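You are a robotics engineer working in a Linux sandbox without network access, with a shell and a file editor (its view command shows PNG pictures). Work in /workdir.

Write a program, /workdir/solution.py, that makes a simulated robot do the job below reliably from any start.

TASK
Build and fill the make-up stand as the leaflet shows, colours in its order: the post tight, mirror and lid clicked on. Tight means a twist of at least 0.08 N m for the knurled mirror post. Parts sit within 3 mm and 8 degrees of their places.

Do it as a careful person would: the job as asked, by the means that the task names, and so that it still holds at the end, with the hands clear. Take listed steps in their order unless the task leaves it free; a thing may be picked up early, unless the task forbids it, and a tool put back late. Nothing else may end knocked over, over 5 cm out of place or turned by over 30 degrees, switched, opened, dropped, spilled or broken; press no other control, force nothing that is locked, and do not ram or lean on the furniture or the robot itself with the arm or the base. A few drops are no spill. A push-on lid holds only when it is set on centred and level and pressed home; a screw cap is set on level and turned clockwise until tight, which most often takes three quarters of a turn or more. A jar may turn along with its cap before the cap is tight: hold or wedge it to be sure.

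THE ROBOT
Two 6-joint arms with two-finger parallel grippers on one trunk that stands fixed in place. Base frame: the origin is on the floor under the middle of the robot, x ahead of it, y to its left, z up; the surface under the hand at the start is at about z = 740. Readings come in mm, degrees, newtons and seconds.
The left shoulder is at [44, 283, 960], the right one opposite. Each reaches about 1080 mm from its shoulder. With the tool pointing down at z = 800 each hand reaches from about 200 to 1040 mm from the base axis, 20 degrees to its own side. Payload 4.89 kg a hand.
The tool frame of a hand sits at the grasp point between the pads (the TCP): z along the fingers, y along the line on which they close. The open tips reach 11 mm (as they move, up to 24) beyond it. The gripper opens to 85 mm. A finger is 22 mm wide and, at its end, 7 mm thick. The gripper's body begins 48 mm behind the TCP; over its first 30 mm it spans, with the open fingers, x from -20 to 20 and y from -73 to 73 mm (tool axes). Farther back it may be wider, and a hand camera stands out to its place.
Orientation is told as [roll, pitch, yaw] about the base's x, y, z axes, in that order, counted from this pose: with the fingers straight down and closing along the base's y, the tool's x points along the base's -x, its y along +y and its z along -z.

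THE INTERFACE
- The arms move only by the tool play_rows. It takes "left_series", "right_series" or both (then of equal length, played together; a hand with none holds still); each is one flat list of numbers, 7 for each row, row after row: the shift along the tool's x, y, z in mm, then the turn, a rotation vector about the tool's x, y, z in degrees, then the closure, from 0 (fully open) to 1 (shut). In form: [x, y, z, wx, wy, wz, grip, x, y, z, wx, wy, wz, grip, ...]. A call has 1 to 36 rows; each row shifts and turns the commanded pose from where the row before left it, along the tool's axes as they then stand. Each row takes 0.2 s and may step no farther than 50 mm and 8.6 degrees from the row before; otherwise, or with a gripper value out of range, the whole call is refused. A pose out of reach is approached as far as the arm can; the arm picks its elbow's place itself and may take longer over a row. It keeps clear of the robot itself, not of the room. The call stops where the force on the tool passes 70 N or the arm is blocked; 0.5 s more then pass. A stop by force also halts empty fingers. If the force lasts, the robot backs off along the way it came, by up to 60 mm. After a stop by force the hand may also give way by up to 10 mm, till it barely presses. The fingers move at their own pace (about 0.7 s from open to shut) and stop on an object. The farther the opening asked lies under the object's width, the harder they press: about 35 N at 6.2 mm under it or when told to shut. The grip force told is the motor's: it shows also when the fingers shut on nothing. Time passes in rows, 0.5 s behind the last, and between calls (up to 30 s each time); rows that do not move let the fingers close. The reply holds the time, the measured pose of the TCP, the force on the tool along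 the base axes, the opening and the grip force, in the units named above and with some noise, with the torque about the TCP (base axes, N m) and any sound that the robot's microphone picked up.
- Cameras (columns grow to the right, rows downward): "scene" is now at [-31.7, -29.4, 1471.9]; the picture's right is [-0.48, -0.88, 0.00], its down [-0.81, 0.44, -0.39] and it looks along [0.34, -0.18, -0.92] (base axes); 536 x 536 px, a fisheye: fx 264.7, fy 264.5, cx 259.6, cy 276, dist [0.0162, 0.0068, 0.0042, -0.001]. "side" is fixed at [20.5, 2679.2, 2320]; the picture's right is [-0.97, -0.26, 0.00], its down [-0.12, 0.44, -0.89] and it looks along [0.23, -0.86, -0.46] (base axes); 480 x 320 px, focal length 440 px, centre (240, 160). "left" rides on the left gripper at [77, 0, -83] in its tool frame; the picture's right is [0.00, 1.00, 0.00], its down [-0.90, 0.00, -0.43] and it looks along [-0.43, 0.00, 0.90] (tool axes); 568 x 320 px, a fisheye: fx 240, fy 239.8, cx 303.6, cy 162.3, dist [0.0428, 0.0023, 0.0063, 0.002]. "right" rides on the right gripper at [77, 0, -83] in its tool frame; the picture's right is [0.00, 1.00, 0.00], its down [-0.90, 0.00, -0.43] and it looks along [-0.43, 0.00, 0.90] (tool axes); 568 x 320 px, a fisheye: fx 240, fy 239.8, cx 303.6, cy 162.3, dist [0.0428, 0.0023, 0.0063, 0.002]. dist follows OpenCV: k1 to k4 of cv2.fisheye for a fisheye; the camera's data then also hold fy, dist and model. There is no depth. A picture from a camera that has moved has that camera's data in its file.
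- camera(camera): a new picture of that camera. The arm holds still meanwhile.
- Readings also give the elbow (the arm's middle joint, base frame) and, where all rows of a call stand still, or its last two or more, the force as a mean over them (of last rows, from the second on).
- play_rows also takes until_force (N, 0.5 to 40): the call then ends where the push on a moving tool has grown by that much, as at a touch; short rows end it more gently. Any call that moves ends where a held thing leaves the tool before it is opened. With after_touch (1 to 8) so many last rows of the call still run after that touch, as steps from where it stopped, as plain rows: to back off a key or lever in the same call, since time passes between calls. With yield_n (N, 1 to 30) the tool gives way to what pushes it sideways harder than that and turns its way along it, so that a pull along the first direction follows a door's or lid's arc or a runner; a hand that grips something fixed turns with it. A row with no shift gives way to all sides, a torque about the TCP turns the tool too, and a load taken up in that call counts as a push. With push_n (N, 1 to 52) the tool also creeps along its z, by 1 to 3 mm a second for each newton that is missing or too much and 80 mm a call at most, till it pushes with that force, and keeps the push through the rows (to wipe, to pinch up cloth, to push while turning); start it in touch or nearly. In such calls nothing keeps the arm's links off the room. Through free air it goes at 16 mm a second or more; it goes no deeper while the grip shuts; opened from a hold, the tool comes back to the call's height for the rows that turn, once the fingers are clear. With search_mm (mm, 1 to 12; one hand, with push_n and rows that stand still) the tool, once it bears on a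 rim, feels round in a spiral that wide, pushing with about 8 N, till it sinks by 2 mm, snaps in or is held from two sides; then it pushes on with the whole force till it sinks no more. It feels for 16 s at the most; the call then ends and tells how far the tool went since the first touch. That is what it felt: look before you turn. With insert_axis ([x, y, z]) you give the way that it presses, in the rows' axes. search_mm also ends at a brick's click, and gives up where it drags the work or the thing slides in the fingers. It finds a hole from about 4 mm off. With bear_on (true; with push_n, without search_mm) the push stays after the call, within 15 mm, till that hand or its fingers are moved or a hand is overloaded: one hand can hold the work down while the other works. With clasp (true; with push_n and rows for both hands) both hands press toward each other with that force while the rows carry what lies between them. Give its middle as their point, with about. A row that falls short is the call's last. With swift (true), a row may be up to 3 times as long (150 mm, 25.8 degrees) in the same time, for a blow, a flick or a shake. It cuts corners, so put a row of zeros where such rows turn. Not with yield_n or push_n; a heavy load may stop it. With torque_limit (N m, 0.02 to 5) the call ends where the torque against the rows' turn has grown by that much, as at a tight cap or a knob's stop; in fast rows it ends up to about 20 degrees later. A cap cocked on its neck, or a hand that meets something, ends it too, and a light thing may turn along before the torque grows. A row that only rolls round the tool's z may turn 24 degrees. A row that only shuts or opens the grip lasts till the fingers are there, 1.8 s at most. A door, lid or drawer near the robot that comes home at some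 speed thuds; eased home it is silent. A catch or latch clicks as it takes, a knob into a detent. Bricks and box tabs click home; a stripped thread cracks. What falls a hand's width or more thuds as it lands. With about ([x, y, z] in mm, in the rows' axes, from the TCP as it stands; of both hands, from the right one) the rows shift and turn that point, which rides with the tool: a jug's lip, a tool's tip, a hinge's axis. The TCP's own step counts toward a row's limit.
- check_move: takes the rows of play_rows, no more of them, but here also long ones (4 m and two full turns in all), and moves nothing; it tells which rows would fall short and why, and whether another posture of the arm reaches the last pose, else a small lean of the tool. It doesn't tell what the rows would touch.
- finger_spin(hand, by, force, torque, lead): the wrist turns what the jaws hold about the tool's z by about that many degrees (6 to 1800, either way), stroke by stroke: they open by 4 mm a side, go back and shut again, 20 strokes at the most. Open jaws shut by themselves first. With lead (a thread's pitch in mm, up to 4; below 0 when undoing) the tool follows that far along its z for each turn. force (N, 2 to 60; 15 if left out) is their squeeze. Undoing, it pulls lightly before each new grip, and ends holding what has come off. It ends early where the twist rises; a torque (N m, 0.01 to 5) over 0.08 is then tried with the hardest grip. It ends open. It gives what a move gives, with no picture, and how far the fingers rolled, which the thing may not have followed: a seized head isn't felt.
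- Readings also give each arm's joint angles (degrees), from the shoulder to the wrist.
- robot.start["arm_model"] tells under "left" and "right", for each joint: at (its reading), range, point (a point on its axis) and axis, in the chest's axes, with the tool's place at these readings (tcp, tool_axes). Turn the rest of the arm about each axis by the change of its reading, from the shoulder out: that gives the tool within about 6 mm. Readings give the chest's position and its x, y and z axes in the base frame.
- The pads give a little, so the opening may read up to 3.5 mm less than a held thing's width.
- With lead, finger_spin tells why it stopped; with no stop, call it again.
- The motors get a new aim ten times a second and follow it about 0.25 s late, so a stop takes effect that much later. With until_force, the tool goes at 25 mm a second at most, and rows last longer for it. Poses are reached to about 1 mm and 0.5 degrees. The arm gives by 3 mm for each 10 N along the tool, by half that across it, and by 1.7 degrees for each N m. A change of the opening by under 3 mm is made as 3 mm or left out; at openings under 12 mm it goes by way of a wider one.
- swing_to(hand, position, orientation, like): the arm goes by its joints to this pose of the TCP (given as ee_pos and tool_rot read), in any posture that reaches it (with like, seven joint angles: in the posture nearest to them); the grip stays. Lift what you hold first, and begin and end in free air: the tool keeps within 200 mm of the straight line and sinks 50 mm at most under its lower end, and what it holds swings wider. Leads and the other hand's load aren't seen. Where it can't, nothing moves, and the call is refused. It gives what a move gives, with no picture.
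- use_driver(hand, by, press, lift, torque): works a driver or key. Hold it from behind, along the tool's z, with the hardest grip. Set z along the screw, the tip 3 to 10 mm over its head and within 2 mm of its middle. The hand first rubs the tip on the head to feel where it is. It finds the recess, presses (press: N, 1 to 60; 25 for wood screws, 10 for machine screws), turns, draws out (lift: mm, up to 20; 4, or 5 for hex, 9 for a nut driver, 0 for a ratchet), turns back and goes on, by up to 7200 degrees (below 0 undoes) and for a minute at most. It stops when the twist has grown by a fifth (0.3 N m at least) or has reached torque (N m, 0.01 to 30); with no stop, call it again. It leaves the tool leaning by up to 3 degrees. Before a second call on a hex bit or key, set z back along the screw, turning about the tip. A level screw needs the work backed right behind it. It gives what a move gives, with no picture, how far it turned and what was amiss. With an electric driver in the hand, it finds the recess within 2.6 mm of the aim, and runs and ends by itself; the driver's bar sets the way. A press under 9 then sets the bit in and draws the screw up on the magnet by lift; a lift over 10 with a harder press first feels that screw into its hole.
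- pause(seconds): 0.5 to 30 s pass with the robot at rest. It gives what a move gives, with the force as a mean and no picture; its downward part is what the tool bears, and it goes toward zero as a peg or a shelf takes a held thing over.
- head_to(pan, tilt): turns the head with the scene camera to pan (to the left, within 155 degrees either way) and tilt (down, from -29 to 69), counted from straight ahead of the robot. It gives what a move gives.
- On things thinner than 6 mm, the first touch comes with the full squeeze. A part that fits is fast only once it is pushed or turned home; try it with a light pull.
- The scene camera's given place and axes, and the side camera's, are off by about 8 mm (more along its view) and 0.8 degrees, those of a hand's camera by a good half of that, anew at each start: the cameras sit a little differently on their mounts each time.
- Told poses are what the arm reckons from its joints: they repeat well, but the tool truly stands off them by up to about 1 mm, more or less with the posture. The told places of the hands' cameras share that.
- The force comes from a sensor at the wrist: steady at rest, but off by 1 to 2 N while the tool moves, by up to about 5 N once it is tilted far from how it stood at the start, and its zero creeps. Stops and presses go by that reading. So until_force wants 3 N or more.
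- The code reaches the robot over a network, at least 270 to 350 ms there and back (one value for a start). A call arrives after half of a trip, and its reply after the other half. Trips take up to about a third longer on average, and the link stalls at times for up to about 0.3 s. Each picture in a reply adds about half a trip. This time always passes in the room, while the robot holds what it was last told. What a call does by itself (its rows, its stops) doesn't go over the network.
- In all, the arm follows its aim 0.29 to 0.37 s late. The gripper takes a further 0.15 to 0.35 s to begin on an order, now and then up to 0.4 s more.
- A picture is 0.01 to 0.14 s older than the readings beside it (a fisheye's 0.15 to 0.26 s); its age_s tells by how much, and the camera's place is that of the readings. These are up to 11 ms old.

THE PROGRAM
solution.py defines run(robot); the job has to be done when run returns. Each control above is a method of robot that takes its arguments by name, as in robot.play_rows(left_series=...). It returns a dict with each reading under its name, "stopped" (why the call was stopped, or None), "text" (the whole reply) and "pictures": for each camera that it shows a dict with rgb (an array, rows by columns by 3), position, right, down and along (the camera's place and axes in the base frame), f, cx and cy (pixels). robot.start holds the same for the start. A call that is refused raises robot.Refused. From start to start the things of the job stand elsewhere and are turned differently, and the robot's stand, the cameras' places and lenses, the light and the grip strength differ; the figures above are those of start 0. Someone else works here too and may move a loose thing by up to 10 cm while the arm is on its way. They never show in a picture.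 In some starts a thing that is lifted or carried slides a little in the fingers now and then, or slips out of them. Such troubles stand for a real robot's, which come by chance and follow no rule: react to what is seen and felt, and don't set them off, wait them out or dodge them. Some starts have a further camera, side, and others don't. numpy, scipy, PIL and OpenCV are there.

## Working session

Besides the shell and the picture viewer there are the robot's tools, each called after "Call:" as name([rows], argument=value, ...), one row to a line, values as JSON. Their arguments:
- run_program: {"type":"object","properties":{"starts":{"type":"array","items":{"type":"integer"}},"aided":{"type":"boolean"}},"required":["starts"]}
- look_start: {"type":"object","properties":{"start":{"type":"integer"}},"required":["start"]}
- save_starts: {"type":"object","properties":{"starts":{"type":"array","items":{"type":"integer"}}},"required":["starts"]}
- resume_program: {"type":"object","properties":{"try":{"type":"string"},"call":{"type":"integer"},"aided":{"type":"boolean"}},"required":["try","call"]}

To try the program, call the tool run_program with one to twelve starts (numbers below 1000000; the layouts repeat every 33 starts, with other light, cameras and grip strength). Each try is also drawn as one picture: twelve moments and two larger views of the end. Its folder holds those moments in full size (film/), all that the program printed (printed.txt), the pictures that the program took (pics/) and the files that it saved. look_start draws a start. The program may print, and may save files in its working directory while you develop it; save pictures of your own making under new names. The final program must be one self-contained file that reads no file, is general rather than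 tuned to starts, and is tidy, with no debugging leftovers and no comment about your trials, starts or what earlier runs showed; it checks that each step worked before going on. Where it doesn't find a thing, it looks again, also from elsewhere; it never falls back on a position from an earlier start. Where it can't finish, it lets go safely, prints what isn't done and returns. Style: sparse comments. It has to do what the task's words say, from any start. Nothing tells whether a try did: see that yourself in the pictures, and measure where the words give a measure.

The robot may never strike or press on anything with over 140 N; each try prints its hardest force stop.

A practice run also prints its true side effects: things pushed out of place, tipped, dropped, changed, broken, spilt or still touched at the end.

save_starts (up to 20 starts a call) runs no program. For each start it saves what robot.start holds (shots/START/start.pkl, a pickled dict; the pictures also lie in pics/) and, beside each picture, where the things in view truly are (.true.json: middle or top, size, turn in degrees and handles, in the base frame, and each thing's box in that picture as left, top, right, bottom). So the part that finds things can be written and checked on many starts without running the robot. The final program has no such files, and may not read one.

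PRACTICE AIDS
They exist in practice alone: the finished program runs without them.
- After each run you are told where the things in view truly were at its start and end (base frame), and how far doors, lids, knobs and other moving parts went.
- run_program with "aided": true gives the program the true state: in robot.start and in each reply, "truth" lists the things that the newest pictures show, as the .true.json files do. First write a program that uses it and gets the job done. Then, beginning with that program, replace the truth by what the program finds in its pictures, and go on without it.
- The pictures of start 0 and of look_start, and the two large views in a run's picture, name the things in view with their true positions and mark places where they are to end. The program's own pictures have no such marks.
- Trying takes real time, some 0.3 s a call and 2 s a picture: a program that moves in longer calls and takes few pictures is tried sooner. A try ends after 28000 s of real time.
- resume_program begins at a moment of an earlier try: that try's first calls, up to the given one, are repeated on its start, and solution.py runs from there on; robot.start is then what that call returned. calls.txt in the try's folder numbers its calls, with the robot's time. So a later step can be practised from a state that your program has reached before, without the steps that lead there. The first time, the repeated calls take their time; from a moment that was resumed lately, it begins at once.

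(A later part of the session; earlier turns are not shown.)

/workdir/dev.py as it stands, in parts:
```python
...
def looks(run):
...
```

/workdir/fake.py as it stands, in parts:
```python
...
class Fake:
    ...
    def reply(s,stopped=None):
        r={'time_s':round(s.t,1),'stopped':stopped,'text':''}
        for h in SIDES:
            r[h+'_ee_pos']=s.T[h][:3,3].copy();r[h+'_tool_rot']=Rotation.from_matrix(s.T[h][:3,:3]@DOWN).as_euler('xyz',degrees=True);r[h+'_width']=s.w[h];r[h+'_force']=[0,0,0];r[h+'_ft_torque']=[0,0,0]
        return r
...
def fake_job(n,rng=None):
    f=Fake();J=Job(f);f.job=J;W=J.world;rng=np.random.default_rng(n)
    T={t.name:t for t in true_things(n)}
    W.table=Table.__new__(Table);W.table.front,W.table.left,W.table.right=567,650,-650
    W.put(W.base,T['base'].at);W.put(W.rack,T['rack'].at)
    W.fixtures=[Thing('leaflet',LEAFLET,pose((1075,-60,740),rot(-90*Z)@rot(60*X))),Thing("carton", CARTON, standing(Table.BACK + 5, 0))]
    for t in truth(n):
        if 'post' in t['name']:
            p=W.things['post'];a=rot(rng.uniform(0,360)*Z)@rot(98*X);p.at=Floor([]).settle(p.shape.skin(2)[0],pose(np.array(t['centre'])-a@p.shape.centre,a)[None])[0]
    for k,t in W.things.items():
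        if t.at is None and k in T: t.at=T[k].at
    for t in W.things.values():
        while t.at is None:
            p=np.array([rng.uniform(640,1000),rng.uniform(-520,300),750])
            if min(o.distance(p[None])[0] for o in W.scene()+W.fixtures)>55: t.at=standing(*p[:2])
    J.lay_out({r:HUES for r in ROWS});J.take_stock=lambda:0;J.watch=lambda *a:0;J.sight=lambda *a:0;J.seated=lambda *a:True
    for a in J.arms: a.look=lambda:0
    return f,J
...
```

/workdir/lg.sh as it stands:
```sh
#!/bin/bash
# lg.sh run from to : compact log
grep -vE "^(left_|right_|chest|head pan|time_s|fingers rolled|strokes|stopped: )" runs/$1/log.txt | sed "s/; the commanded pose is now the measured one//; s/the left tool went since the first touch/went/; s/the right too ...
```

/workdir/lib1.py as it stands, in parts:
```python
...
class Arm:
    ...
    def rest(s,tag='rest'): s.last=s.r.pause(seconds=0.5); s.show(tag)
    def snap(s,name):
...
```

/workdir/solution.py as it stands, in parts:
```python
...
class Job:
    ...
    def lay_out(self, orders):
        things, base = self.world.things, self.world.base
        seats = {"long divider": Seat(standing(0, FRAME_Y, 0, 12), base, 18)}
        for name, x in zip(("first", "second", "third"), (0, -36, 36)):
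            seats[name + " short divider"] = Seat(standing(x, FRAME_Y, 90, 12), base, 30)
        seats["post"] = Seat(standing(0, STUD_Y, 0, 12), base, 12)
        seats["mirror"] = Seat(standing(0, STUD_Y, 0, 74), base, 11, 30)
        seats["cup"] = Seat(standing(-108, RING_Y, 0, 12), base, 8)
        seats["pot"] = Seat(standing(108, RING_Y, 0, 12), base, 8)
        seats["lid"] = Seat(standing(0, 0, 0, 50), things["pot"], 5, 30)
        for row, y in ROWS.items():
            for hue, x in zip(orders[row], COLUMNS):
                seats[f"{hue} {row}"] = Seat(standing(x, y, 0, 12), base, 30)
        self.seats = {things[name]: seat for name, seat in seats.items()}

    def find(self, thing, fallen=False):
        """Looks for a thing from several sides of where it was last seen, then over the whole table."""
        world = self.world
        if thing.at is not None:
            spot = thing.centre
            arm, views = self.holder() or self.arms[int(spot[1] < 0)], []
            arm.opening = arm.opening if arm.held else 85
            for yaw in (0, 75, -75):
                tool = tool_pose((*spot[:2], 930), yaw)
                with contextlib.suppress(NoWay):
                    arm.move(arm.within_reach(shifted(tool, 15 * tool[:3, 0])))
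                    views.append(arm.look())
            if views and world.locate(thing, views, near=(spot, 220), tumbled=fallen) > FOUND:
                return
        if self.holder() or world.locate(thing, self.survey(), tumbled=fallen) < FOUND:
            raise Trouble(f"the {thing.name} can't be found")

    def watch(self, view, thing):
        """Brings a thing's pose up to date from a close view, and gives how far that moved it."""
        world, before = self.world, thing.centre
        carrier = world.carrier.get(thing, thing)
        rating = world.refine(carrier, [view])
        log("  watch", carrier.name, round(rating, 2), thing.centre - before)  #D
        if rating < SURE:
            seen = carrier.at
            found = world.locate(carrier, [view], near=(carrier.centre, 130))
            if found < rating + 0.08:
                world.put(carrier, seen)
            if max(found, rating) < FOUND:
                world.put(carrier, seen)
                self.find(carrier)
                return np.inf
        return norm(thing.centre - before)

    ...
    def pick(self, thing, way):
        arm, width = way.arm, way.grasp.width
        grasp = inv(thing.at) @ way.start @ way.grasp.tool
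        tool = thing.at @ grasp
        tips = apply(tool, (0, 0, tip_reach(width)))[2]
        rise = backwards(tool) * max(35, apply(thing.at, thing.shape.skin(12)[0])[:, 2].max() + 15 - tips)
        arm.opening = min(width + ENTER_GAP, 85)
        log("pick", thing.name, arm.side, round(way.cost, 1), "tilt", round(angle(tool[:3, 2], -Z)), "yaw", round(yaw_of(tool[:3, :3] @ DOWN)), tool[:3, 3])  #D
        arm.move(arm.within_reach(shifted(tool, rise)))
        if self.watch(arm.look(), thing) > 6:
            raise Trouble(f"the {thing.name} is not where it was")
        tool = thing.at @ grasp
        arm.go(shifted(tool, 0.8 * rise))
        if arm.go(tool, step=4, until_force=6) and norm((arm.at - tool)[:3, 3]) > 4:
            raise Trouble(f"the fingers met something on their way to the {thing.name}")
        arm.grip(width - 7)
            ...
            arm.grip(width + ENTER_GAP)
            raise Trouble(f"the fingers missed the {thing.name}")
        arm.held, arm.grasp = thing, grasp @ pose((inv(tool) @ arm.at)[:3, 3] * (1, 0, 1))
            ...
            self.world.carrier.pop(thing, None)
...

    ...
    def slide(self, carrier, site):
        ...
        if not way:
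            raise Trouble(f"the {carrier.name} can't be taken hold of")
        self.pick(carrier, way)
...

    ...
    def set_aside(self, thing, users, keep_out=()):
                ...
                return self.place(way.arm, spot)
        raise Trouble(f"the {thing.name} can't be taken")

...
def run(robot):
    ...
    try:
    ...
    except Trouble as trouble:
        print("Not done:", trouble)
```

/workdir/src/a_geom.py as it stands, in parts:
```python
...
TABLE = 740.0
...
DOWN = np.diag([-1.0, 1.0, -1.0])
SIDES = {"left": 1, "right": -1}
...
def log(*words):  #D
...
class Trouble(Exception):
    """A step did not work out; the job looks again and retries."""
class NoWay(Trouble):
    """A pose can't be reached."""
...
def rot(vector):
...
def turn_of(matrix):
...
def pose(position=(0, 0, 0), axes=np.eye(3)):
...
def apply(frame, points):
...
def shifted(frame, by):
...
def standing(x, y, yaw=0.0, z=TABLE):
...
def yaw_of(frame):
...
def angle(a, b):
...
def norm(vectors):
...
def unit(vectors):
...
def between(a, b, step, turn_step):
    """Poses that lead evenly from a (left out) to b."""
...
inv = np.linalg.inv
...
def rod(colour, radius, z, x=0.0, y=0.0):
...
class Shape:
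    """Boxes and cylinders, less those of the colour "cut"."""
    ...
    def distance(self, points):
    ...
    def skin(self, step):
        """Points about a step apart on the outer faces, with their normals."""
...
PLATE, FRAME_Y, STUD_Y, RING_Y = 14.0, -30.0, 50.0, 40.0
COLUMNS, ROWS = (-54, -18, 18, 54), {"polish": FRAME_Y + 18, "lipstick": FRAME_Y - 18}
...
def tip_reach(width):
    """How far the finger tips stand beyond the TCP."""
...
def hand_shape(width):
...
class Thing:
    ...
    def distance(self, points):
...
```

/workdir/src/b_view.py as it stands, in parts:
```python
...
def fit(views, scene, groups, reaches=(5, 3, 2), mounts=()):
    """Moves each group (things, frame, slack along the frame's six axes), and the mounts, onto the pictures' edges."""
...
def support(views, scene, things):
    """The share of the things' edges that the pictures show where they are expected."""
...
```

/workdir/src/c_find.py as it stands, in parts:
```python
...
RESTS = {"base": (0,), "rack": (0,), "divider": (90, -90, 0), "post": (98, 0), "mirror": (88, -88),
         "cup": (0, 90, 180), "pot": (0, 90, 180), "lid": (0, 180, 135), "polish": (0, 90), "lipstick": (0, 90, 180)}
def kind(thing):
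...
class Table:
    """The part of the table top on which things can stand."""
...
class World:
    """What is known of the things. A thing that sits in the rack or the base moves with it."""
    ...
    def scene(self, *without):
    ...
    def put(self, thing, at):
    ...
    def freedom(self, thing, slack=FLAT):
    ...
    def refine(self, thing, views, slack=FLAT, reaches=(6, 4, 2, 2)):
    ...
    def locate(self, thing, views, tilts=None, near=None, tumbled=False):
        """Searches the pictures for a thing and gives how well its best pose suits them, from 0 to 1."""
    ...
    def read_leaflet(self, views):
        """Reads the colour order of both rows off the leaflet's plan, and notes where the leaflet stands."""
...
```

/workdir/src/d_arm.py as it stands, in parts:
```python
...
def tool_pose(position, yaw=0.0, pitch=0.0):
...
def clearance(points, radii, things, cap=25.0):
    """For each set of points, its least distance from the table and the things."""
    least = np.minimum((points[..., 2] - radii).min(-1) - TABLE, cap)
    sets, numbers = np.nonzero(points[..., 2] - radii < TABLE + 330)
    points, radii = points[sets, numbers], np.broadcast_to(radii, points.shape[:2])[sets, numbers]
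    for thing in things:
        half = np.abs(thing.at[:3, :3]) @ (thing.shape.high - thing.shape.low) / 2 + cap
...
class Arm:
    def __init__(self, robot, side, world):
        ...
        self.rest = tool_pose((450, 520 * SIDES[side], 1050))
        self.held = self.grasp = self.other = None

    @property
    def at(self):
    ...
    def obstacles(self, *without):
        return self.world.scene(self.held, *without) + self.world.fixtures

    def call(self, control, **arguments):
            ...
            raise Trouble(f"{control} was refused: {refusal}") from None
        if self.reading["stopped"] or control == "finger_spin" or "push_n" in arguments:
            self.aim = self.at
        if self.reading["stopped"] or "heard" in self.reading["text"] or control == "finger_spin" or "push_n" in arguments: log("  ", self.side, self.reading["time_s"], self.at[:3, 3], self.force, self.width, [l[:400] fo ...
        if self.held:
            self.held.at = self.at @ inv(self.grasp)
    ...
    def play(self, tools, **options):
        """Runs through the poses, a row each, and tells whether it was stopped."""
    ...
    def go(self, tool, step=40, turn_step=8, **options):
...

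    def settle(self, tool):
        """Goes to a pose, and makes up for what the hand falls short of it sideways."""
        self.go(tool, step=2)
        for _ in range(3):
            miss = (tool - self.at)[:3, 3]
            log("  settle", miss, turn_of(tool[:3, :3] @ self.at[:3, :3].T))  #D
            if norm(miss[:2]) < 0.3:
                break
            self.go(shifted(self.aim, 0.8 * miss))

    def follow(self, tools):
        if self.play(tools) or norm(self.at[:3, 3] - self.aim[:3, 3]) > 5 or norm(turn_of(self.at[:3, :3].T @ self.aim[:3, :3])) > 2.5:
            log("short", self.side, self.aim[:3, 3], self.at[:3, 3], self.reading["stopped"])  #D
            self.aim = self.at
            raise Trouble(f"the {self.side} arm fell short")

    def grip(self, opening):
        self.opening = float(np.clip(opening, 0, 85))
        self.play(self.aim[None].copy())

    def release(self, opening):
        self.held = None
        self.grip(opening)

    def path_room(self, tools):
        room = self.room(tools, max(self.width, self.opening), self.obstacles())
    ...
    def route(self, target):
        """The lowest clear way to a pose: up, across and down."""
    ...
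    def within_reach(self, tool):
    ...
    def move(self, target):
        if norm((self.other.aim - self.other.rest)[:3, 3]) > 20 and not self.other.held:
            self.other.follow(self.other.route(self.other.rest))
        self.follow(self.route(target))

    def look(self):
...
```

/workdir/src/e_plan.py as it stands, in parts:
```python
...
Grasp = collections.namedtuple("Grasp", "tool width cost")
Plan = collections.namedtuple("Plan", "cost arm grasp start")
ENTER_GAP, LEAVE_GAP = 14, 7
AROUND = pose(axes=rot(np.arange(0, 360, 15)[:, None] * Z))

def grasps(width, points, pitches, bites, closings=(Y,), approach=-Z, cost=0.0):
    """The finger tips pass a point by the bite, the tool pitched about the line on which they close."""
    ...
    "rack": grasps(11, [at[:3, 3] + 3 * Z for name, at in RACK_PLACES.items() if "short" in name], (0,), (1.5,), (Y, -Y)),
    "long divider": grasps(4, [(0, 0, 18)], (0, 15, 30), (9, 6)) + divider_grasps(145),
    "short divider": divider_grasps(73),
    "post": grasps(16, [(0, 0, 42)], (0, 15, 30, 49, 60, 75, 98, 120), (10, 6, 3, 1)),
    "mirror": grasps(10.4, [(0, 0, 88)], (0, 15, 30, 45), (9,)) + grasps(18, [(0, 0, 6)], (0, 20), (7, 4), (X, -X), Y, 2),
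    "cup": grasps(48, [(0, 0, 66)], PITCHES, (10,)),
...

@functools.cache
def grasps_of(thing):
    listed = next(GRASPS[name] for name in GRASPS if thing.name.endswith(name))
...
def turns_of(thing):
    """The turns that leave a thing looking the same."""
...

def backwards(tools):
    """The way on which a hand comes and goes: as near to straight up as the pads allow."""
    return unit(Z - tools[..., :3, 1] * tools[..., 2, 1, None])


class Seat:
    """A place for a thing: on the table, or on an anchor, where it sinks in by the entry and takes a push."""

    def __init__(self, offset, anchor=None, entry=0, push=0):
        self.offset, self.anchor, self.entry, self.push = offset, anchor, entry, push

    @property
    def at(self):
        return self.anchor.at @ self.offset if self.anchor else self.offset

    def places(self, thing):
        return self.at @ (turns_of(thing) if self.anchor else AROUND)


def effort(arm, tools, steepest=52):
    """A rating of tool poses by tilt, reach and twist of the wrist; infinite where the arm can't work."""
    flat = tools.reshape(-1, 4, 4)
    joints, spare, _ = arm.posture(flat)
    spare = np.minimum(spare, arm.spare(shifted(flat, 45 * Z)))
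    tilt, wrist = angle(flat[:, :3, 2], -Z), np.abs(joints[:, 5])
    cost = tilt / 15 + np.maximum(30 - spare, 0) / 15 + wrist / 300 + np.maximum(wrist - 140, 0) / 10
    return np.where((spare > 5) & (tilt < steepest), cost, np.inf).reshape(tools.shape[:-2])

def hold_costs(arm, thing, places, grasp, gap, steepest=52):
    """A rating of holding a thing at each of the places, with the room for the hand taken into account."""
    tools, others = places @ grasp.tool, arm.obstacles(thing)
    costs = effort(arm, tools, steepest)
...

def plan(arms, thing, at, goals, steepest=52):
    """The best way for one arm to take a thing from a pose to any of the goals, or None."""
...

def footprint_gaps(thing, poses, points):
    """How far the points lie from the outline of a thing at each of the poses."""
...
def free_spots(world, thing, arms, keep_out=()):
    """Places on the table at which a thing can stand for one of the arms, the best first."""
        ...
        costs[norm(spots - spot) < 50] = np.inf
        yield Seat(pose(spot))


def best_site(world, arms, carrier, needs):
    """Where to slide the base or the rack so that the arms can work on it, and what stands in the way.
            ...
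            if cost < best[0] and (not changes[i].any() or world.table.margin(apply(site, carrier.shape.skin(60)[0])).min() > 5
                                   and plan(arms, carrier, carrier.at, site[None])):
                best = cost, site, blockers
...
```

```bash
cd /workdir
python - <<'EOF'
p='/workdir/src/d_arm.py';s=open(p).read()
s=s.replace('''        return self.world.scene(self.held, *without) + self.world.fixtures
''','''        return self.world.scene(self.held, *without) + self.world.fixtures + [self.other.hand]
''')
s=s.replace('''    @property
    def force(self):
        return np.array(self.reading[self.side + "_force"])
''','''    @property
    def hand(self):
        return Thing("hand", hand_shape(round(self.width)), self.at)

    @property
    def force(self):  #D
        return np.array(self.reading[self.side + "_force"])  #D
  #D
    def bearing(self):
        """The upward force on the hand at rest."""
        self.play(np.array([self.aim] * 3))
        return self.reading[self.side + "_mean force"][2]
''').replace('''    @property
    def force(self):  #D''','''    @property  #D
    def force(self):  #D''')
a=s.index("    def settle(self, tool):");b=s.index("    def grip(self, opening):")
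s=s[:a]+'''    def settle(self, tool):
        """Goes to a pose nearby, and makes up for what the hand falls short of it."""
        self.go(tool, step=2)
        for _ in range(2):
            miss = (tool - self.at)[:3, 3]
            log("  settle", miss, turn_of(tool[:3, :3] @ self.at[:3, :3].T))  #D
            if norm(miss * (1, 1, 0.6)) > 0.5:
                self.go(shifted(self.aim, 0.7 * miss))

    def follow(self, tools):
        """Runs through poses in free air."""
        stopped = self.play(tools)
        if not stopped and 1.6 < norm((self.at - tools[-1])[:3, 3]) < 15:
            log("  resync", (self.at - tools[-1])[:3, 3])  #D
            self.aim = self.at
            stopped = self.go(tools[-1])
        if stopped or norm((self.at - tools[-1])[:3, 3]) > 4 or norm(turn_of(self.at[:3, :3].T @ tools[-1][:3, :3])) > 2.5:
            log("short", self.side, self.aim[:3, 3], self.at[:3, 3], self.reading["stopped"])  #D
            self.aim = self.at
            raise Trouble(f"the {self.side} arm fell short")

    def back_off(self, distance):
        self.follow(between(self.aim, self.within_reach(shifted(self.aim, distance * backwards(self.aim))), 8, 8))

'''+s[b:]
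s=s.replace('''@functools.cache
def hand_points(width):''','''def backwards(tools):
    """The way on which a hand comes and goes: as near to straight up as the pads allow."""
    return unit(Z - tools[..., :3, 1] * tools[..., 2, 1, None])


@functools.cache
def hand_points(width):''')
s=s.replace('''        if norm((self.other.aim - self.other.rest)[:3, 3]) > 20 and not self.other.held:
            self.other.follow(self.other.route(self.other.rest))
        self.follow(self.route(target))
''','''        if not self.other.held:
            self.other.park()
        self.follow(self.route(target))

    def park(self):
        if norm((self.aim - self.rest)[:3, 3]) > 20:
            self.follow(self.route(self.rest))
''')
s=s.replace('''    sets, numbers = np.nonzero(points[..., 2] - radii < TABLE + 330)
    points, radii = points[sets, numbers], np.broadcast_to(radii, points.shape[:2])[sets, numbers]
''','''    sets, radii = np.repeat(np.arange(len(points)), len(radii)), np.tile(radii, len(points))
    points = points.reshape(-1, 3)
''')
s=s.replace('''        self.held = self.grasp = self.other = None
''','''        self.held = self.grasp = self.other = None
        self.heard = ""
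''')
s=s.replace('''        if self.reading["stopped"] or control == "finger_spin" or "push_n" in arguments:
            self.aim = self.at
''','''        if self.reading["stopped"] or control == "finger_spin" or "push_n" in arguments:
            self.aim = self.at
        self.heard += "".join(line for line in self.reading["text"].splitlines() if line.startswith("heard"))
''')
open(p,'w').write(s)

p='/workdir/src/e_plan.py';s=open(p).read()
a=s.index("def backwards(tools):");b=s.index("def effort(")
s=s[:a]+'''class Seat:
    """A place for a thing, on the table or on an anchor.

    The thing meets the anchor's rim at the height of the entry and, once it is in, bears at the height of the catch."""

    def __init__(self, offset, anchor=None, entry=0, catch=0):
        self.offset, self.anchor, self.entry, self.catch = offset, anchor, entry, catch

    @property
    def at(self):
        return self.anchor.at @ self.offset if self.anchor else self.offset


'''+s[b:]
s=s.replace("def effort(arm, tools, steepest=52):","def effort(arm, tools, steepest=STEEPEST):")
s=s.replace("ENTER_GAP, LEAVE_GAP = 14, 7","ENTER_GAP, LEAVE_GAP, STEEPEST = 14, 7, 77")
s=s.replace("cost = tilt / 15 +","cost = tilt / 15 + np.maximum(tilt - 50, 0) / 5 +")
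s=s.replace("def hold_costs(arm, thing, places, grasp, gap, steepest=52):","def hold_costs(arm, thing, at, grasp, gap, steepest=STEEPEST):")
s=s.replace('"""A rating of holding a thing at each of the places, with the room for the hand taken into account."""\n    tools, others = places @ grasp.tool, arm.obstacles(thing)',
 '"""A rating of holding a thing at a pose, for each of its turns, with the room for the hand taken into account."""\n    tools, others = at @ turns_of(thing) @ grasp.tool, arm.world.scene(thing) + arm.world.fixtures')
a=s.index("def plan(");b=s.index("def footprint_gaps")
s=s[:a]+'''def plan(arms, thing, start, goal, steepest=STEEPEST):
    """The best way for one arm to take a thing from one pose to another, or None."""
    turns, listed, options = turns_of(thing), grasps_of(thing), []
    tools = turns @ np.array([grasp.tool for grasp in listed])[:, None]
    for arm in arms:
        bounds = effort(arm, start @ tools).min(1) + effort(arm, goal @ tools, steepest).min(1)
        options += [(bound + grasp.cost + 1, arm, grasp) for bound, grasp in zip(bounds, listed)]
    best = Plan(np.inf, None, None)
    for bound, arm, grasp in sorted(options, key=lambda option: option[0]):
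        if bound >= best.cost:
            break
        taking = hold_costs(arm, thing, start, grasp, ENTER_GAP)
        if taking.min() < best.cost:
            cost = grasp.cost + taking.min() + hold_costs(arm, thing, goal, grasp, LEAVE_GAP, steepest).min()
            if cost < best.cost:
                best = Plan(cost, arm, grasp._replace(tool=turns[taking.argmin()] @ grasp.tool))
    return best if best.arm else None


def holds(arm, thing, at, gap, steepest=STEEPEST):
    """All ways in which an arm can hold a thing at a pose, the best first."""
    options = []
    for grasp in grasps_of(thing):
        costs = hold_costs(arm, thing, at, grasp, gap, steepest) + grasp.cost
        options += [Plan(costs[i], arm, grasp._replace(tool=turns_of(thing)[i] @ grasp.tool))
                    for i in np.argsort(costs)[:2] if costs[i] < np.inf]
    return sorted(options, key=lambda option: option.cost)


def plan_handover(giver, thing, goal, steepest):
    """How one arm takes a thing, where it holds it out, and how the other takes it over for the goal."""
    taker, turns, best = giver.other, turns_of(thing), (np.inf,)
    rolls = rot(np.array([(0, 0, yaw) for yaw in (0, -25, 25)]))[:, None] @ rot(np.arange(0, 360, 20)[:, None] * Y)
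    for give, take in itertools.product(holds(giver, thing, thing.at, ENTER_GAP)[:12],
                                        holds(taker, thing, goal, LEAVE_GAP, steepest)[:30]):
        if give.cost + take.cost + 6 > best[0]:
            continue
        first, seconds = give.grasp.tool, turns[::1 + (len(turns) > 2)] @ take.grasp.tool
        points, radii = hand_points(round(take.grasp.width + ENTER_GAP))
        shape = hand_shape(round(give.grasp.width + ENTER_GAP))
        for second in seconds[angle(seconds[:, :3, 2], first[:3, 2]) > 55]:
            room = (shape.distance(apply(inv(first) @ second, points)) - radii).min()
            if room < 3:
                continue
            apart = unit(first[:3, 2] - second[:3, 2]) * -SIDES[giver.side]
            aside = unit(np.cross(apart, (0.3, 0.5, 0.8)))
            axes = rolls.reshape(-1, 3, 3) @ np.array([aside, apart, np.cross(aside, apart)])
            meetings = pose(MEETING - axes @ thing.shape.centre, axes)
            costs = give.cost + take.cost + 12 / min(room, 20) + sum(
                effort(arm, meetings @ tool, 110) / 3 for arm, tool in ((giver, first), (taker, second)))
            if costs.min() < best[0]:
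                best = costs.min(), give, meetings[costs.argmin()], take._replace(grasp=take.grasp._replace(tool=second))
    return best[1:]


'''+s[b:]
s=s.replace('Plan = collections.namedtuple("Plan", "cost arm grasp start")','Plan = collections.namedtuple("Plan", "cost arm grasp")')
s=s.replace("AROUND = pose(","MEETING = np.array([680, 0, 990])\nAROUND = pose(")
s=s.replace("        yield Seat(pose(spot))","        yield spot")
s=s.replace("plan(arms, carrier, carrier.at, site[None])","plan(arms, carrier, carrier.at, site)")
s=s.replace('"mirror": grasps(10.4,','"mirror": grasps(12,').replace('"post": grasps(16,','"post": grasps(17,')
s=s.replace('''def best_site(''','''def resting(thing, spot, yaw, tilt):
    axes = rot(yaw * Z) @ rot(tilt * X)
    lowest = (thing.shape.skin(1.5)[0] @ axes[2]).min()
    return pose(spot - axes @ thing.shape.centre * (1, 1, 0) - lowest * Z, axes)


def best_site(''')
open(p,'w').write(s)
EOF
cat > src/f_job.py <<'EOF'


# ---------------------------------------------------------------- the robot's skills

SURVEY = ((600, 330, 1020, 0, 85), (620, 60, 1020, 0, 55), (790, 150, 980, 90, 85), (830, 400, 980, -90, 30))
IN_HAND = (1.0, 1.5, 0.7, 0.5, 1.0, 0.5)
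SETTLED = (2, 2, 1.5, 2, 2, 2)
FOUND, SURE = 0.28, 0.45
MOVED = 7
TWIST, PITCH = 0.14, 1.25


class Worker:
    def __init__(self, robot):
        self.world = World()
        self.arms = [Arm(robot, side, self.world) for side in SIDES]
        self.arms[0].other, self.arms[1].other = self.arms[::-1]

    def holder(self):
        return next((arm for arm in self.arms if arm.held), None)

    def survey(self):
        views = []
        for arm, (x, y, z, yaw, opening) in itertools.product(self.arms, SURVEY):
            arm.opening = opening
            arm.move(tool_pose((x, y * SIDES[arm.side], z), yaw * SIDES[arm.side]))
            views.append(arm.look())
        return views

    def look_round(self, arm, spot, height):
        """Pictures of a spot from three sides."""
        arm.opening, views = arm.opening if arm.held else 85, []
        for yaw in (80, 0, -80):
            tool = tool_pose((*spot[:2], height), yaw + yaw_of(np.c_[spot - arm.shoulder]))
            for rise in (0, 40, 80):
                with contextlib.suppress(NoWay):
                    arm.move(arm.within_reach(shifted(tool, 15 * tool[:3, 0] + rise * Z)))
                    views.append(arm.look())
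                    break
        return views

    def calibrate(self, arm):
        """Measures how the arm's camera sits on its mount, from close views of the base."""
        base = self.world.base
        for _ in range(3):
            views = self.look_round(arm, base.centre, 865)
            if views and max(self.track(view, base) for view in views[::-1][:1] + views[:1]) < MOVED:
                self.world.calibrate(views, (4, 3, 2, 2))
                log("mount", arm.side, arm.mount[:3, 3], turn_of(arm.mount[:3, :3]), base.at[:3, 3])  #D
                return

    def find(self, thing, fallen=False):
        """Looks for a thing round where it was last seen, then over the whole table."""
        world = self.world
        if thing.at is not None:
            spot = thing.centre
            views = self.look_round(self.holder() or self.arms[int(spot[1] < 0)], spot, 930)
            if views and world.locate(thing, views, near=(spot, 220), tumbled=fallen) > FOUND:
                return
        if self.holder() or world.locate(thing, self.survey(), tumbled=fallen) < FOUND:
            raise Trouble(f"the {thing.name} can't be found")

    def track(self, view, thing):
        """Brings a thing's pose up to date from a close view, and gives how far that moved it."""
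        world, before = self.world, thing.centre
        rating = world.refine(thing, [view])
        log("  track", thing.name, round(rating, 2), thing.centre - before)  #D
        if rating < SURE:
            seen = thing.at
            found = world.locate(thing, [view], near=(thing.centre, 130))
            if found < max(rating + 0.08, FOUND):
                world.put(thing, seen)
                if rating < FOUND:
                    self.find(thing)
                    return np.inf
        return norm(thing.centre - before)

    def watch(self, view, thing):
        if self.track(view, self.world.carrier.get(thing, thing)) > MOVED:
            raise Trouble(f"the {thing.name} is not where it was")

    def close_on(self, arm, thing, grasp):
        """Goes the last bit to a grasp and shuts the fingers."""
        tool = thing.at @ grasp.tool
        if arm.go(tool, step=3, until_force=6):
            if norm((arm.at - tool)[:3, 3]) > 4:
                raise Trouble(f"the fingers met something on their way to the {thing.name}")
            arm.go(shifted(arm.aim, 0.8 * Z))
        arm.grip(grasp.width - 7)
        slip = (inv(tool) @ arm.at)[:3, 3]
        log("  gripped", arm.width, slip, arm.force)  #D
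        if not max(grasp.width - 4, 2) < arm.width < grasp.width + 2.5:
            arm.grip(grasp.width + ENTER_GAP)
            raise Trouble(f"the fingers missed the {thing.name}")
        arm.grasp = grasp.tool @ pose(slip * (1, 0, 1))

    def take_hold(self, thing, way):
        arm, tool = way.arm, thing.at @ way.grasp.tool
        tips = apply(tool, (0, 0, tip_reach(way.grasp.width)))[2]
        rise = backwards(tool) * max(35, apply(thing.at, thing.shape.skin(12)[0])[:, 2].max() + 15 - tips)
        arm.opening = way.grasp.width + ENTER_GAP
        log("pick", thing.name, arm.side, round(way.cost, 1), "tilt", round(angle(tool[:3, 2], -Z)), "yaw", round(yaw_of(tool[:3, :3] @ DOWN)), tool[:3, 3])  #D
        arm.move(arm.within_reach(shifted(tool, rise)))
        self.watch(arm.look(), thing)
        arm.go(shifted(thing.at @ way.grasp.tool, 0.8 * rise))
        self.close_on(arm, thing, way.grasp)

    def pick(self, thing, way):
        self.take_hold(thing, way)
        self.world.carrier.pop(thing, None)
        way.arm.held = thing
        way.arm.back_off(25)

    def slide(self, carrier, site):
        way = plan(self.arms, carrier, carrier.at, site)
        if not way:
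            raise Trouble(f"the {carrier.name} can't be taken hold of")
        self.take_hold(carrier, way)
        arm = way.arm
        arm.play(between(carrier.at, site, 5, 2) @ arm.grasp, until_force=20)
        self.world.put(carrier, arm.at @ inv(arm.grasp))
        self.world.put(carrier, standing(*carrier.at[:2, 3], yaw_of(carrier.at)))
        arm.grip(way.grasp.width + ENTER_GAP)
        arm.back_off(60)
        self.track(arm.look(), carrier)

    def hand_over(self, thing, give, meeting, take):
        giver, taker = give.arm, take.arm
        self.pick(thing, give)
        giver.move(meeting @ giver.grasp)
        taker.opening = take.grasp.width + ENTER_GAP
        log("handover", giver.aim[:3, 2], (meeting @ take.grasp.tool)[:3, 2])  #D
        try:
            taker.move(thing.at @ take.grasp.tool @ pose(-55 * Z))
            view, before = taker.look(), thing.at
            fit([view], [thing, giver.hand], [([thing], giver.at, (2, 2, 2, 2, 3, 2))], (7, 5, 3, 2))
            log("  held out", round(support([view], [thing, giver.hand], [thing]), 2), (thing.at - before)[:3, 3], turn_of(thing.at[:3, :3] @ before[:3, :3].T))  #D
            taker.go(thing.at @ take.grasp.tool @ pose(-40 * Z))
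            self.close_on(taker, thing, take.grasp)
        except Trouble:
            taker.go(taker.aim @ pose(-50 * Z), step=10)
            taker.park()
            raise
        giver.release(give.grasp.width + ENTER_GAP)
        taker.held = thing
        giver.go(giver.aim @ pose(-70 * Z), step=10)
        giver.park()

    def sight(self, arm, seat, grasp):
        """Measures the seat and the thing in the hand in one picture."""
        world, thing, view = self.world, arm.held, arm.look()
        if seat.anchor:
            self.watch(view, seat.anchor)
        thing.at, groups = arm.at @ inv(grasp), [([thing], arm.at, IN_HAND)]
        if seat.anchor in world.carrier:
            groups.append(world.freedom(seat.anchor, (1, 1, 0.01, 0.01, 0.01, 0.01)))
        fit([view], world.scene(), groups, (5, 3, 2, 2))
        arm.grasp = inv(thing.at) @ arm.at
        d = inv(arm.grasp) @ grasp; log("  in hand", round(support([view], world.scene(), [thing]), 2), d[:3, 3], turn_of(d[:3, :3]))  #D

    def place(self, arm, seat, steepest=STEEPEST):
        thing, grasp, width = arm.held, arm.grasp, arm.width
        costs = hold_costs(arm, thing, seat.at, Grasp(grasp, width, 0), LEAVE_GAP, steepest)
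        if costs.min() == np.inf:
            raise NoWay(f"the {thing.name} can't be put there as it is held")
        costs += angle((seat.at @ turns_of(thing) @ grasp)[:, :3, 0], arm.aim[:3, 0]) / 400
        turn = turns_of(thing)[costs.argmin()]
        log("place", thing.name, arm.side, round(costs.min(), 1), "yaw", round(yaw_of((seat.at @ turn @ grasp)[:3, :3] @ DOWN)), seat.at[:3, 3])  #D
        arm.move(shifted(seat.at @ turn @ grasp, (seat.entry + 15) * Z))
        self.sight(arm, seat, grasp)
        if seat.anchor:
            arm.go(shifted(seat.at @ turn @ arm.grasp, (seat.entry + 7) * Z), step=3, until_force=5)
            self.sight(arm, seat, grasp)
        if seat.anchor and kind(thing) == "divider":
            self.slot_in(arm, seat.at @ turn, seat.entry)
        else:
            self.lower(arm, seat.at @ turn @ arm.grasp, seat)
        if seat.anchor and kind(thing) == "post":
            self.screw(arm)
        elif seat.catch:
            self.click(arm, seat.at @ turn @ arm.grasp)
        arm.release(width + LEAVE_GAP)
        thing.at = seat.at @ turn
        if seat.anchor:
            self.world.carrier[thing] = self.world.base
        arm.back_off(45)

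    def lower(self, arm, home, seat):
        """Sets the held thing down, and feels for the way in if it lands on a rim."""
        def height():
            log("  lowered", (inv(home) @ arm.at)[:3, 3])  #D
            return (arm.at - home)[2, 3]
        arm.settle(shifted(home, (seat.entry + 4) * Z))
        arm.go(shifted(arm.aim, -(seat.entry + 12) * Z), step=1.2, until_force=4)
        limit = min((seat.entry + seat.catch) / 2, seat.catch + 6) if seat.anchor else np.inf
        if height() > limit:
            arm.play(np.array([arm.aim] * 2), push_n=9, search_mm=4, insert_axis=(-Z @ arm.aim[:3, :3]).tolist())
            if height() > limit:
                raise Trouble(f"the {arm.held.name} does not go in")

    def slot_in(self, arm, goal, entry):
        """Puts a divider in one end first. Each end is wiped to and fro under light pressure till its groove takes it."""
        name, half = arm.held.name, arm.held.shape.high[0]
        end, slope = np.sign(arm.grasp[0, 0]), 6
        phase = np.linspace(0, 2 * np.pi, 17)[1:]

        def tool(first, second, along, across=0.0, yaw=0.0):
            tip = np.degrees((second - first) / (2 * half))
            return goal @ pose((end * along, across, 16 + (first + second) / 2), rot((0, end * tip, yaw))) @ arm.grasp

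        def run(*stations):
            stations = np.array([np.pad(station, (0, 5 - len(station))) for station in stations])
            counts = np.ceil(np.abs(np.diff(stations, axis=0)).max(1) / 1.2).astype(int)
            rows = np.vstack([np.linspace(a, b, n + 1)[1:] for a, b, n in zip(stations, stations[1:], counts)])
            arm.play(np.array([tool(*row) for row in rows]), until_force=16)
            load = arm.bearing() - free
            log("  slot", stations[-1], round(load, 1), (inv(tool(*stations[-1])) @ arm.at)[:3, 3])  #D
            return load < 2

        def wipe(start, first, second, along, stir=0.0):
            for size in (1.8, 3):
                sweep = [(first, second, along + 0.9 * stir * np.cos(2 * t), size * np.sin(t), 0.4 * stir * size * np.sin(3 * t))
                         for t in phase]
                if run(start, (first, second, along), *sweep, (first, second, along)):
                    return first, second, along
                start = first, second, along
            raise Trouble(f"the {name} does not go in")

        top = entry - 16
        station = (top + 2.5, top + 2.5 + slope, -1.2)
        arm.go(tool(*station), step=2)
        free = arm.bearing()
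        if top:
            station = wipe(station, top - 2 - slope / 2, top - 2 + slope / 2, -1.2)
        station = wipe(station, -2, slope - 2, -1.2)
        run(station, (-3.5, 2.5, -1.2), (-3.5, 2.5, 1.8))
        wipe((-3.5, 2.5, 1.8), -3.5, -2, 1.2, 1)
        arm.go(tool(-5, -5, 1.2), step=1.2, until_force=4)
        arm.go(tool(-20, -20, 1.2), step=1.2, until_force=4)
        log("  lowered", (inv(tool(-16, -16, 0)) @ arm.at)[:3, 3])  #D
        if (arm.at - tool(-16, -16, 0))[2, 3] > 2:
            raise Trouble(f"the {name} does not go in")

    def click(self, arm, home):
        """Presses the held thing home, a little harder each time, till it is heard to snap."""
        arm.heard = ""
        for _ in range(9):
            arm.go(shifted(arm.aim, -2 * Z), step=1)
            log("  press", (inv(home) @ arm.at)[:3, 3], arm.force)  #D
            if "snap" in arm.heard or "click" in arm.heard:
                return arm.go(shifted(arm.aim, (arm.at - arm.aim)[2, 3] * Z), step=2)
        raise Trouble(f"the {arm.held.name} does not click on")

    def screw(self, arm):
        arm.held = None
        for _ in range(3):
            arm.call("finger_spin", hand=arm.side, by=1300, force=20, torque=TWIST, lead=PITCH)
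            if "torque asked for" in arm.reading["text"]:
                return
        raise Trouble("the post does not get tight")
EOF
cat > src/g_job.py <<'EOF'


# ---------------------------------------------------------------- the job

class Job(Worker):
    def take_stock(self):
        world, views = self.world, self.survey()
        world.table = Table(views)
        for carrier in world.base, world.rack:
            world.locate(carrier, views)
            world.calibrate(views, (8, 5, 3, 2))
        ratings = {thing: world.locate(thing, views, RESTS[kind(thing)][:1])
                   for thing in world.things.values() if thing.at is None}
        world.calibrate(views, (4, 3, 2))
        log("table", world.table.__dict__)  #D
        self.lay_out(world.read_leaflet(views))
        for thing, rating in ratings.items():
            if rating < FOUND:
                self.find(thing)
        for arm in self.arms[::-1]:
            self.calibrate(arm)

    def lay_out(self, orders):
        """The parts' places, in the order of the leaflet's steps."""
        things, base = self.world.things, self.world.base
        seats = {"long divider": Seat(standing(0, FRAME_Y, 0, PLATE), base, 16)}
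        for name, x in zip(("first", "second", "third"), (0, -36, 36)):
            seats[name + " short divider"] = Seat(standing(x, FRAME_Y, 90, PLATE), base, 30)
        seats["post"] = Seat(standing(0, STUD_Y, 0, PLATE), base, 10, 4)
        seats["mirror"] = Seat(standing(0, STUD_Y, 0, PLATE + 62.5), base, 13, 3)
        seats["cup"] = Seat(standing(-108, RING_Y, 0, PLATE), base, 6)
        seats["pot"] = Seat(standing(108, RING_Y, 0, PLATE), base, 6)
        seats["lid"] = Seat(standing(0, 0, 0, 50), things["pot"], 5, 1.5)
        for row, y in ROWS.items():
            for hue, x in zip(orders[row], COLUMNS):
                seats[f"{hue} {row}"] = Seat(standing(x, y, 0, PLATE), base, 30)
        self.seats = {things[name]: seat for name, seat in seats.items()}

    @staticmethod
    def steepest(thing):
        return 5 if kind(thing) == "post" else 35

    @functools.cached_property
    def fittings(self):
        """For each part and grasp, the tool poses on the base that put it in among the parts before it."""
        base, fittings = self.world.base, {}
        stand = [Thing(base.name, base.shape, standing(0, 0))]
        for thing, seat in self.seats.items():
            at, fittings[thing] = stand[0 if seat.anchor is base else -1].at @ seat.offset, []
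            for grasp in grasps_of(thing):
                if angle(grasp.tool[:3, 2], -Z) < self.steepest(thing) and grasp.cost < 1.2:
                    tools = at @ turns_of(thing) @ grasp.tool
                    points, radii = hand_points(round(grasp.width + LEAVE_GAP))
                    clear = clearance(apply(tools, points), radii, stand) > 1.5
                    fittings[thing].append((grasp, inv(stand[0].at) @ tools[clear]))
            stand.append(Thing(thing.name, thing.shape, at))
        return fittings

    def fitters(self, thing):
        """The arms that can reach a part's place."""
        tools = self.world.base.at @ np.concatenate([tools for _, tools in self.fittings[thing]])
        return [arm for arm in self.arms if effort(arm, tools).min() < np.inf]

    def make_room(self, carrier, needs):
        for _ in range(6):
            site, blockers = best_site(self.world, self.arms, carrier, needs)
            if np.allclose(site, carrier.at):
                return
            way = [Thing(carrier.name, carrier.shape, at) for at in between(carrier.at, site, 30, 10)]
            for blocker in blockers:
                self.restage(blocker, self.arms, keep_out=way)
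            self.slide(carrier, site)

    def arrange(self, parts):
        """Slides the rack and the base, where that is needed, to where the arms can work on them."""
        world, arms = self.world, self.arms
        racked = [thing for thing in parts if world.carrier.get(thing) is world.rack]
        if racked:
            before = world.rack.at
            self.make_room(world.rack, [(inv(world.rack.at) @ thing.at @ np.concatenate(
                [turns_of(thing) @ grasp.tool for grasp, _ in self.fittings[thing]]), dict.fromkeys(arms, 0)) for thing in racked])
            if self.rack_home is None and not np.allclose(before, world.rack.at):
                self.rack_home = before
        needs = []
        for thing in parts:
            ways = {arm: [tools for grasp, tools in self.fittings[thing]
                          if hold_costs(arm, thing, thing.at, grasp, ENTER_GAP).min() < np.inf] for arm in arms}
            if thing in racked and any(ways.values()):
                taker = max(arms, key=lambda arm: len(ways[arm]))
                needs.append((np.concatenate(ways[taker]), {taker: 0, taker.other: np.inf}))
            else:
                needs.append((np.concatenate([tools for _, tools in self.fittings[thing]]),
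                              {arm: 0 if ways[arm] else 3 for arm in arms}))
        self.make_room(world.base, needs)

    def stagings(self, thing, users, keep_out, tilts):
        yaws = {0: (0,)} if len(turns_of(thing)) > 2 else {}
        for spot, tilt in itertools.product(itertools.islice(free_spots(self.world, thing, users, keep_out), 6), tilts):
            for yaw in yaws.get(tilt, range(0, 360 if tilt else 180, 45)):
                yield resting(thing, spot, yaw, tilt)

    def put_down(self, arm):
        """Frees a hand by setting what it holds on the table."""
        thing = arm.held
        for tilts in (0,), RESTS[kind(thing)]:
            for at in self.stagings(thing, self.fitters(thing) or self.arms, (), tilts):
                with contextlib.suppress(NoWay):
                    return self.place(arm, Seat(at))
        raise Trouble(f"there is no place to put the {thing.name} down")

    def restage(self, thing, users, goal=None, keep_out=()):
        """Moves a thing to where, and turns it to how, one of the users can take it on to the goal."""
        def onward(at):
            return goal is None or plan(users, thing, at, goal, self.steepest(thing))

        def carry(at):
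            way = plan(self.arms, thing, thing.at, at)
            if way:
                self.pick(thing, way)
                self.place(way.arm, Seat(at))
            return way

        upright = [at for at in itertools.islice(filter(onward, self.stagings(thing, users, keep_out, (0,))), 4)]
        if any(map(carry, upright)):
            return
        if upright and len(turns_of(thing)) > 2 and kind(thing) != "lid":
            for at in self.stagings(thing, users, keep_out, (max(RESTS[kind(thing)][:2]),)):
                if plan(self.arms, thing, at, upright[0]) and carry(at):
                    return
        for at, giver in itertools.product([goal][:goal is not None] + upright[:1], self.arms):
            handover = plan_handover(giver, thing, at, self.steepest(thing))
            if handover:
                self.hand_over(thing, *handover)
                return None if goal is not None else self.place(giver.other, Seat(at))
        raise NoWay(f"the {thing.name} can't be taken")

    def clear_around(self, thing):
        """Moves the nearest loose thing away from a part or from its place."""
        world, spots = self.world, np.array([thing.centre, self.seats[thing].at[:3, 3]])
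        loose = world.scene(thing, world.base, world.rack, *world.carrier)
        keep_out = [Thing("spot", Shape(rod("table", 90, (0, 1))), standing(*spot[:2])) for spot in spots]
        for other in sorted(loose, key=lambda other: other.distance(spots).min()):
            if other.distance(spots).min() < 110:
                with contextlib.suppress(NoWay):
                    return self.restage(other, self.arms, keep_out=keep_out)
        raise Trouble(f"the {thing.name} can't be taken")

    def advance(self, thing, parts):
        """Takes one step towards having a part in its place, and tells whether it is there."""
        seat, arm = self.seats[thing], self.holder()
        if arm and (arm.held is not thing or self.failures % 3 == 2):
            return self.put_down(arm)
        if not arm:
            way = plan(self.arms, thing, thing.at, seat.at, self.steepest(thing))
            if not way:
                racked = self.world.carrier.get(thing) is self.world.rack
                if racked or not self.fitters(thing):
                    self.arrange(parts)
                    if plan(self.arms, thing, thing.at, seat.at, self.steepest(thing)):
                        return False
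                    if racked:
                        return self.clear_around(thing)
                try:
                    return self.restage(thing, self.fitters(thing), seat.at)
                except NoWay:
                    return self.put_down(self.holder()) if self.holder() else self.clear_around(thing)
            self.pick(thing, way)
            arm = way.arm
        try:
            self.place(arm, seat, self.steepest(thing))
        except NoWay:
            return self.put_down(arm)
        return self.seated(arm, thing, seat)

    def seated(self, arm, thing, seat):
        world, view = self.world, arm.look()
        self.track(view, world.base)
        rating = world.refine(thing, [view], SETTLED, (4, 3, 2))
        off = inv(seat.at) @ thing.at
        log("  seated", thing.name, round(rating, 2), off[:3, 3], round(angle(off[:3, 2], Z), 1))  #D
        return True

    def build(self):
        self.rack_home = None
        self.take_stock()
        parts = list(self.seats)
        self.arrange(parts)
        while parts:
            self.failures = 0
            for _ in range(12):
                try:
                    if self.advance(parts[0], parts):
                        break
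                except Lost as loss:
                    log("LOST", loss)  #D
                    self.find(loss.thing, True)
                except Trouble as trouble:
                    log("TROUBLE", trouble)  #D
                    self.failures += 1
                    for arm in self.arms:
                        if arm.aim[2, 3] < TABLE + 200:
                            arm.back_off(30)
            else:
                raise Trouble(f"the {parts[0].name} is not in its place")
            parts.pop(0)
        for arm in self.arms:
            arm.park()


def run(robot):
    job = Job(robot)
    try:
        job.build()
    except Trouble as trouble:
        print("Not done:", trouble)
EOF
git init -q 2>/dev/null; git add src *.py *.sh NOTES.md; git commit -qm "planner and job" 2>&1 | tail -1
python - <<'EOF'
p='/workdir/fake.py';s=open(p).read()
s=s.replace("r[h+'_ft_torque']=[0,0,0]","r[h+'_mean force']=[0,0,0]").replace("'text':''","'text':'heard: snap\\ntorque asked for'")
s=s.replace("J.watch=lambda *a:0","J.track=lambda *a:0")
open(p,'w').write(s)
EOF
cat > allfake.sh <<'EOF'
cd /workdir; (python fake.py q $(seq ${1:-0} 2 ${2:-32}) > /tmp/f0.txt 2>&1 &  python fake.py q $(seq $((${1:-0}+1)) 2 ${2:-32}) > /tmp/f1.txt 2>&1; wait); cat /tmp/f0.txt /tmp/f1.txt | sort -n | sed 's/array//g; s/set()//' | cut -c1-230
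EOF
chmod +x allfake.sh; export OMP_NUM_THREADS=1 OPENBLAS_NUM_THREADS=1; ./allfake.sh
```

```text
bash: line 746: git: command not found
0 ok sim 660 cpu 19 picks 19 [('base', 18.9, (([-60., -15.]), -15), [])] 
1 ok sim 638 cpu 20 picks 19 [('base', 20.8, (([-45.,   0.]), -45), [])] 
2 ok sim 704 cpu 15 picks 20 [('rack', 11.2, (([-30.,   0.]), 0), []), ('base', 15.8, (([-30.,  15.]), 15), [])] 
3 ok sim 645 cpu 12 picks 18 [] 
4 ok sim 671 cpu 11 picks 19 [] 
5 ok sim 658 cpu 9 picks 19 [] 
6 ok sim 632 cpu 20 picks 19 [('base', 24.1, (([-105.,  -15.]), 0), [])] 
7 ok sim 659 cpu 33 picks 20 [('base', 33.2, (([-120.,   45.]), 45), ['cup'])] 
8 ok sim 723 cpu 15 picks 21 [] 
9 the post is not in its place sim 240 cpu 9 picks 17 [] {"the post can't be taken"}
10 ok sim 637 cpu 9 picks 19 [('rack', 10.3, (([-30.,   0.]), 0), [])] 
11 ok sim 626 cpu 9 picks 18 [] 
12 ok sim 621 cpu 9 picks 18 [] 
13 ok sim 643 cpu 17 picks 20 [('rack', 12.4, (([-45.,  15.]), 0), []), ('base', 19.1, (([-75., -30.]), -30), [])] 
14 ok sim 627 cpu 10 picks 18 [] 
15 ok sim 601 cpu 8 picks 18 [] 
16 ok sim 666 cpu 11 picks 20 [('rack', 11.2, (([-30.,   0.]), 0), [])] 
17 ok sim 648 cpu 11 picks 19 [] 
18 ok sim 687 cpu 13 picks 20 [] {'the left arm finds no clear way'}
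19 the right arm fell short sim 262 cpu 12 picks 6 [] {'play_rows was refused: [ 0.2   0.77  0.23  4.05 -4.38 -6.83  0.88]'}
20 ok sim 618 cpu 10 picks 18 [] 
21 the post is not in its place sim 249 cpu 7 picks 16 [] {'the right arm finds no clear way'}
22 ok sim 620 cpu 10 picks 18 [] 
23 ok sim 659 cpu 25 picks 20 [('base', 22.8, (([-60.,  15.]), -15), [])] 
24 ok sim 610 cpu 9 picks 18 [] 
25 the post is not in its place sim 264 cpu 23 picks 17 [('base', 22.6, (([-45.,  15.]), -15), [])] {"the post can't be taken"}
26 ok sim 661 cpu 15 picks 19 [('base', 16.4, (([-45., -15.]), 15), [])] 
27 ok sim 683 cpu 21 picks 20 [('base', 21.1, (([-45., -15.]), 30), [])] 
28 ok sim 633 cpu 15 picks 19 [('base', 18.3, (([-60.,   0.]), -15), [])] 
29 ok sim 655 cpu 17 picks 19 [('base', 18.3, (([-45.,   0.]), 30), [])] 
30 the post is not in its place sim 263 cpu 94 picks 6 [('base', 18.3, (([-60.,   0.]), -30), [])] {"the post can't be taken"}
31 ok sim 620 cpu 10 picks 18 [] 
32 ok sim 671 cpu 10 picks 18 [] bash: git: command not found
```

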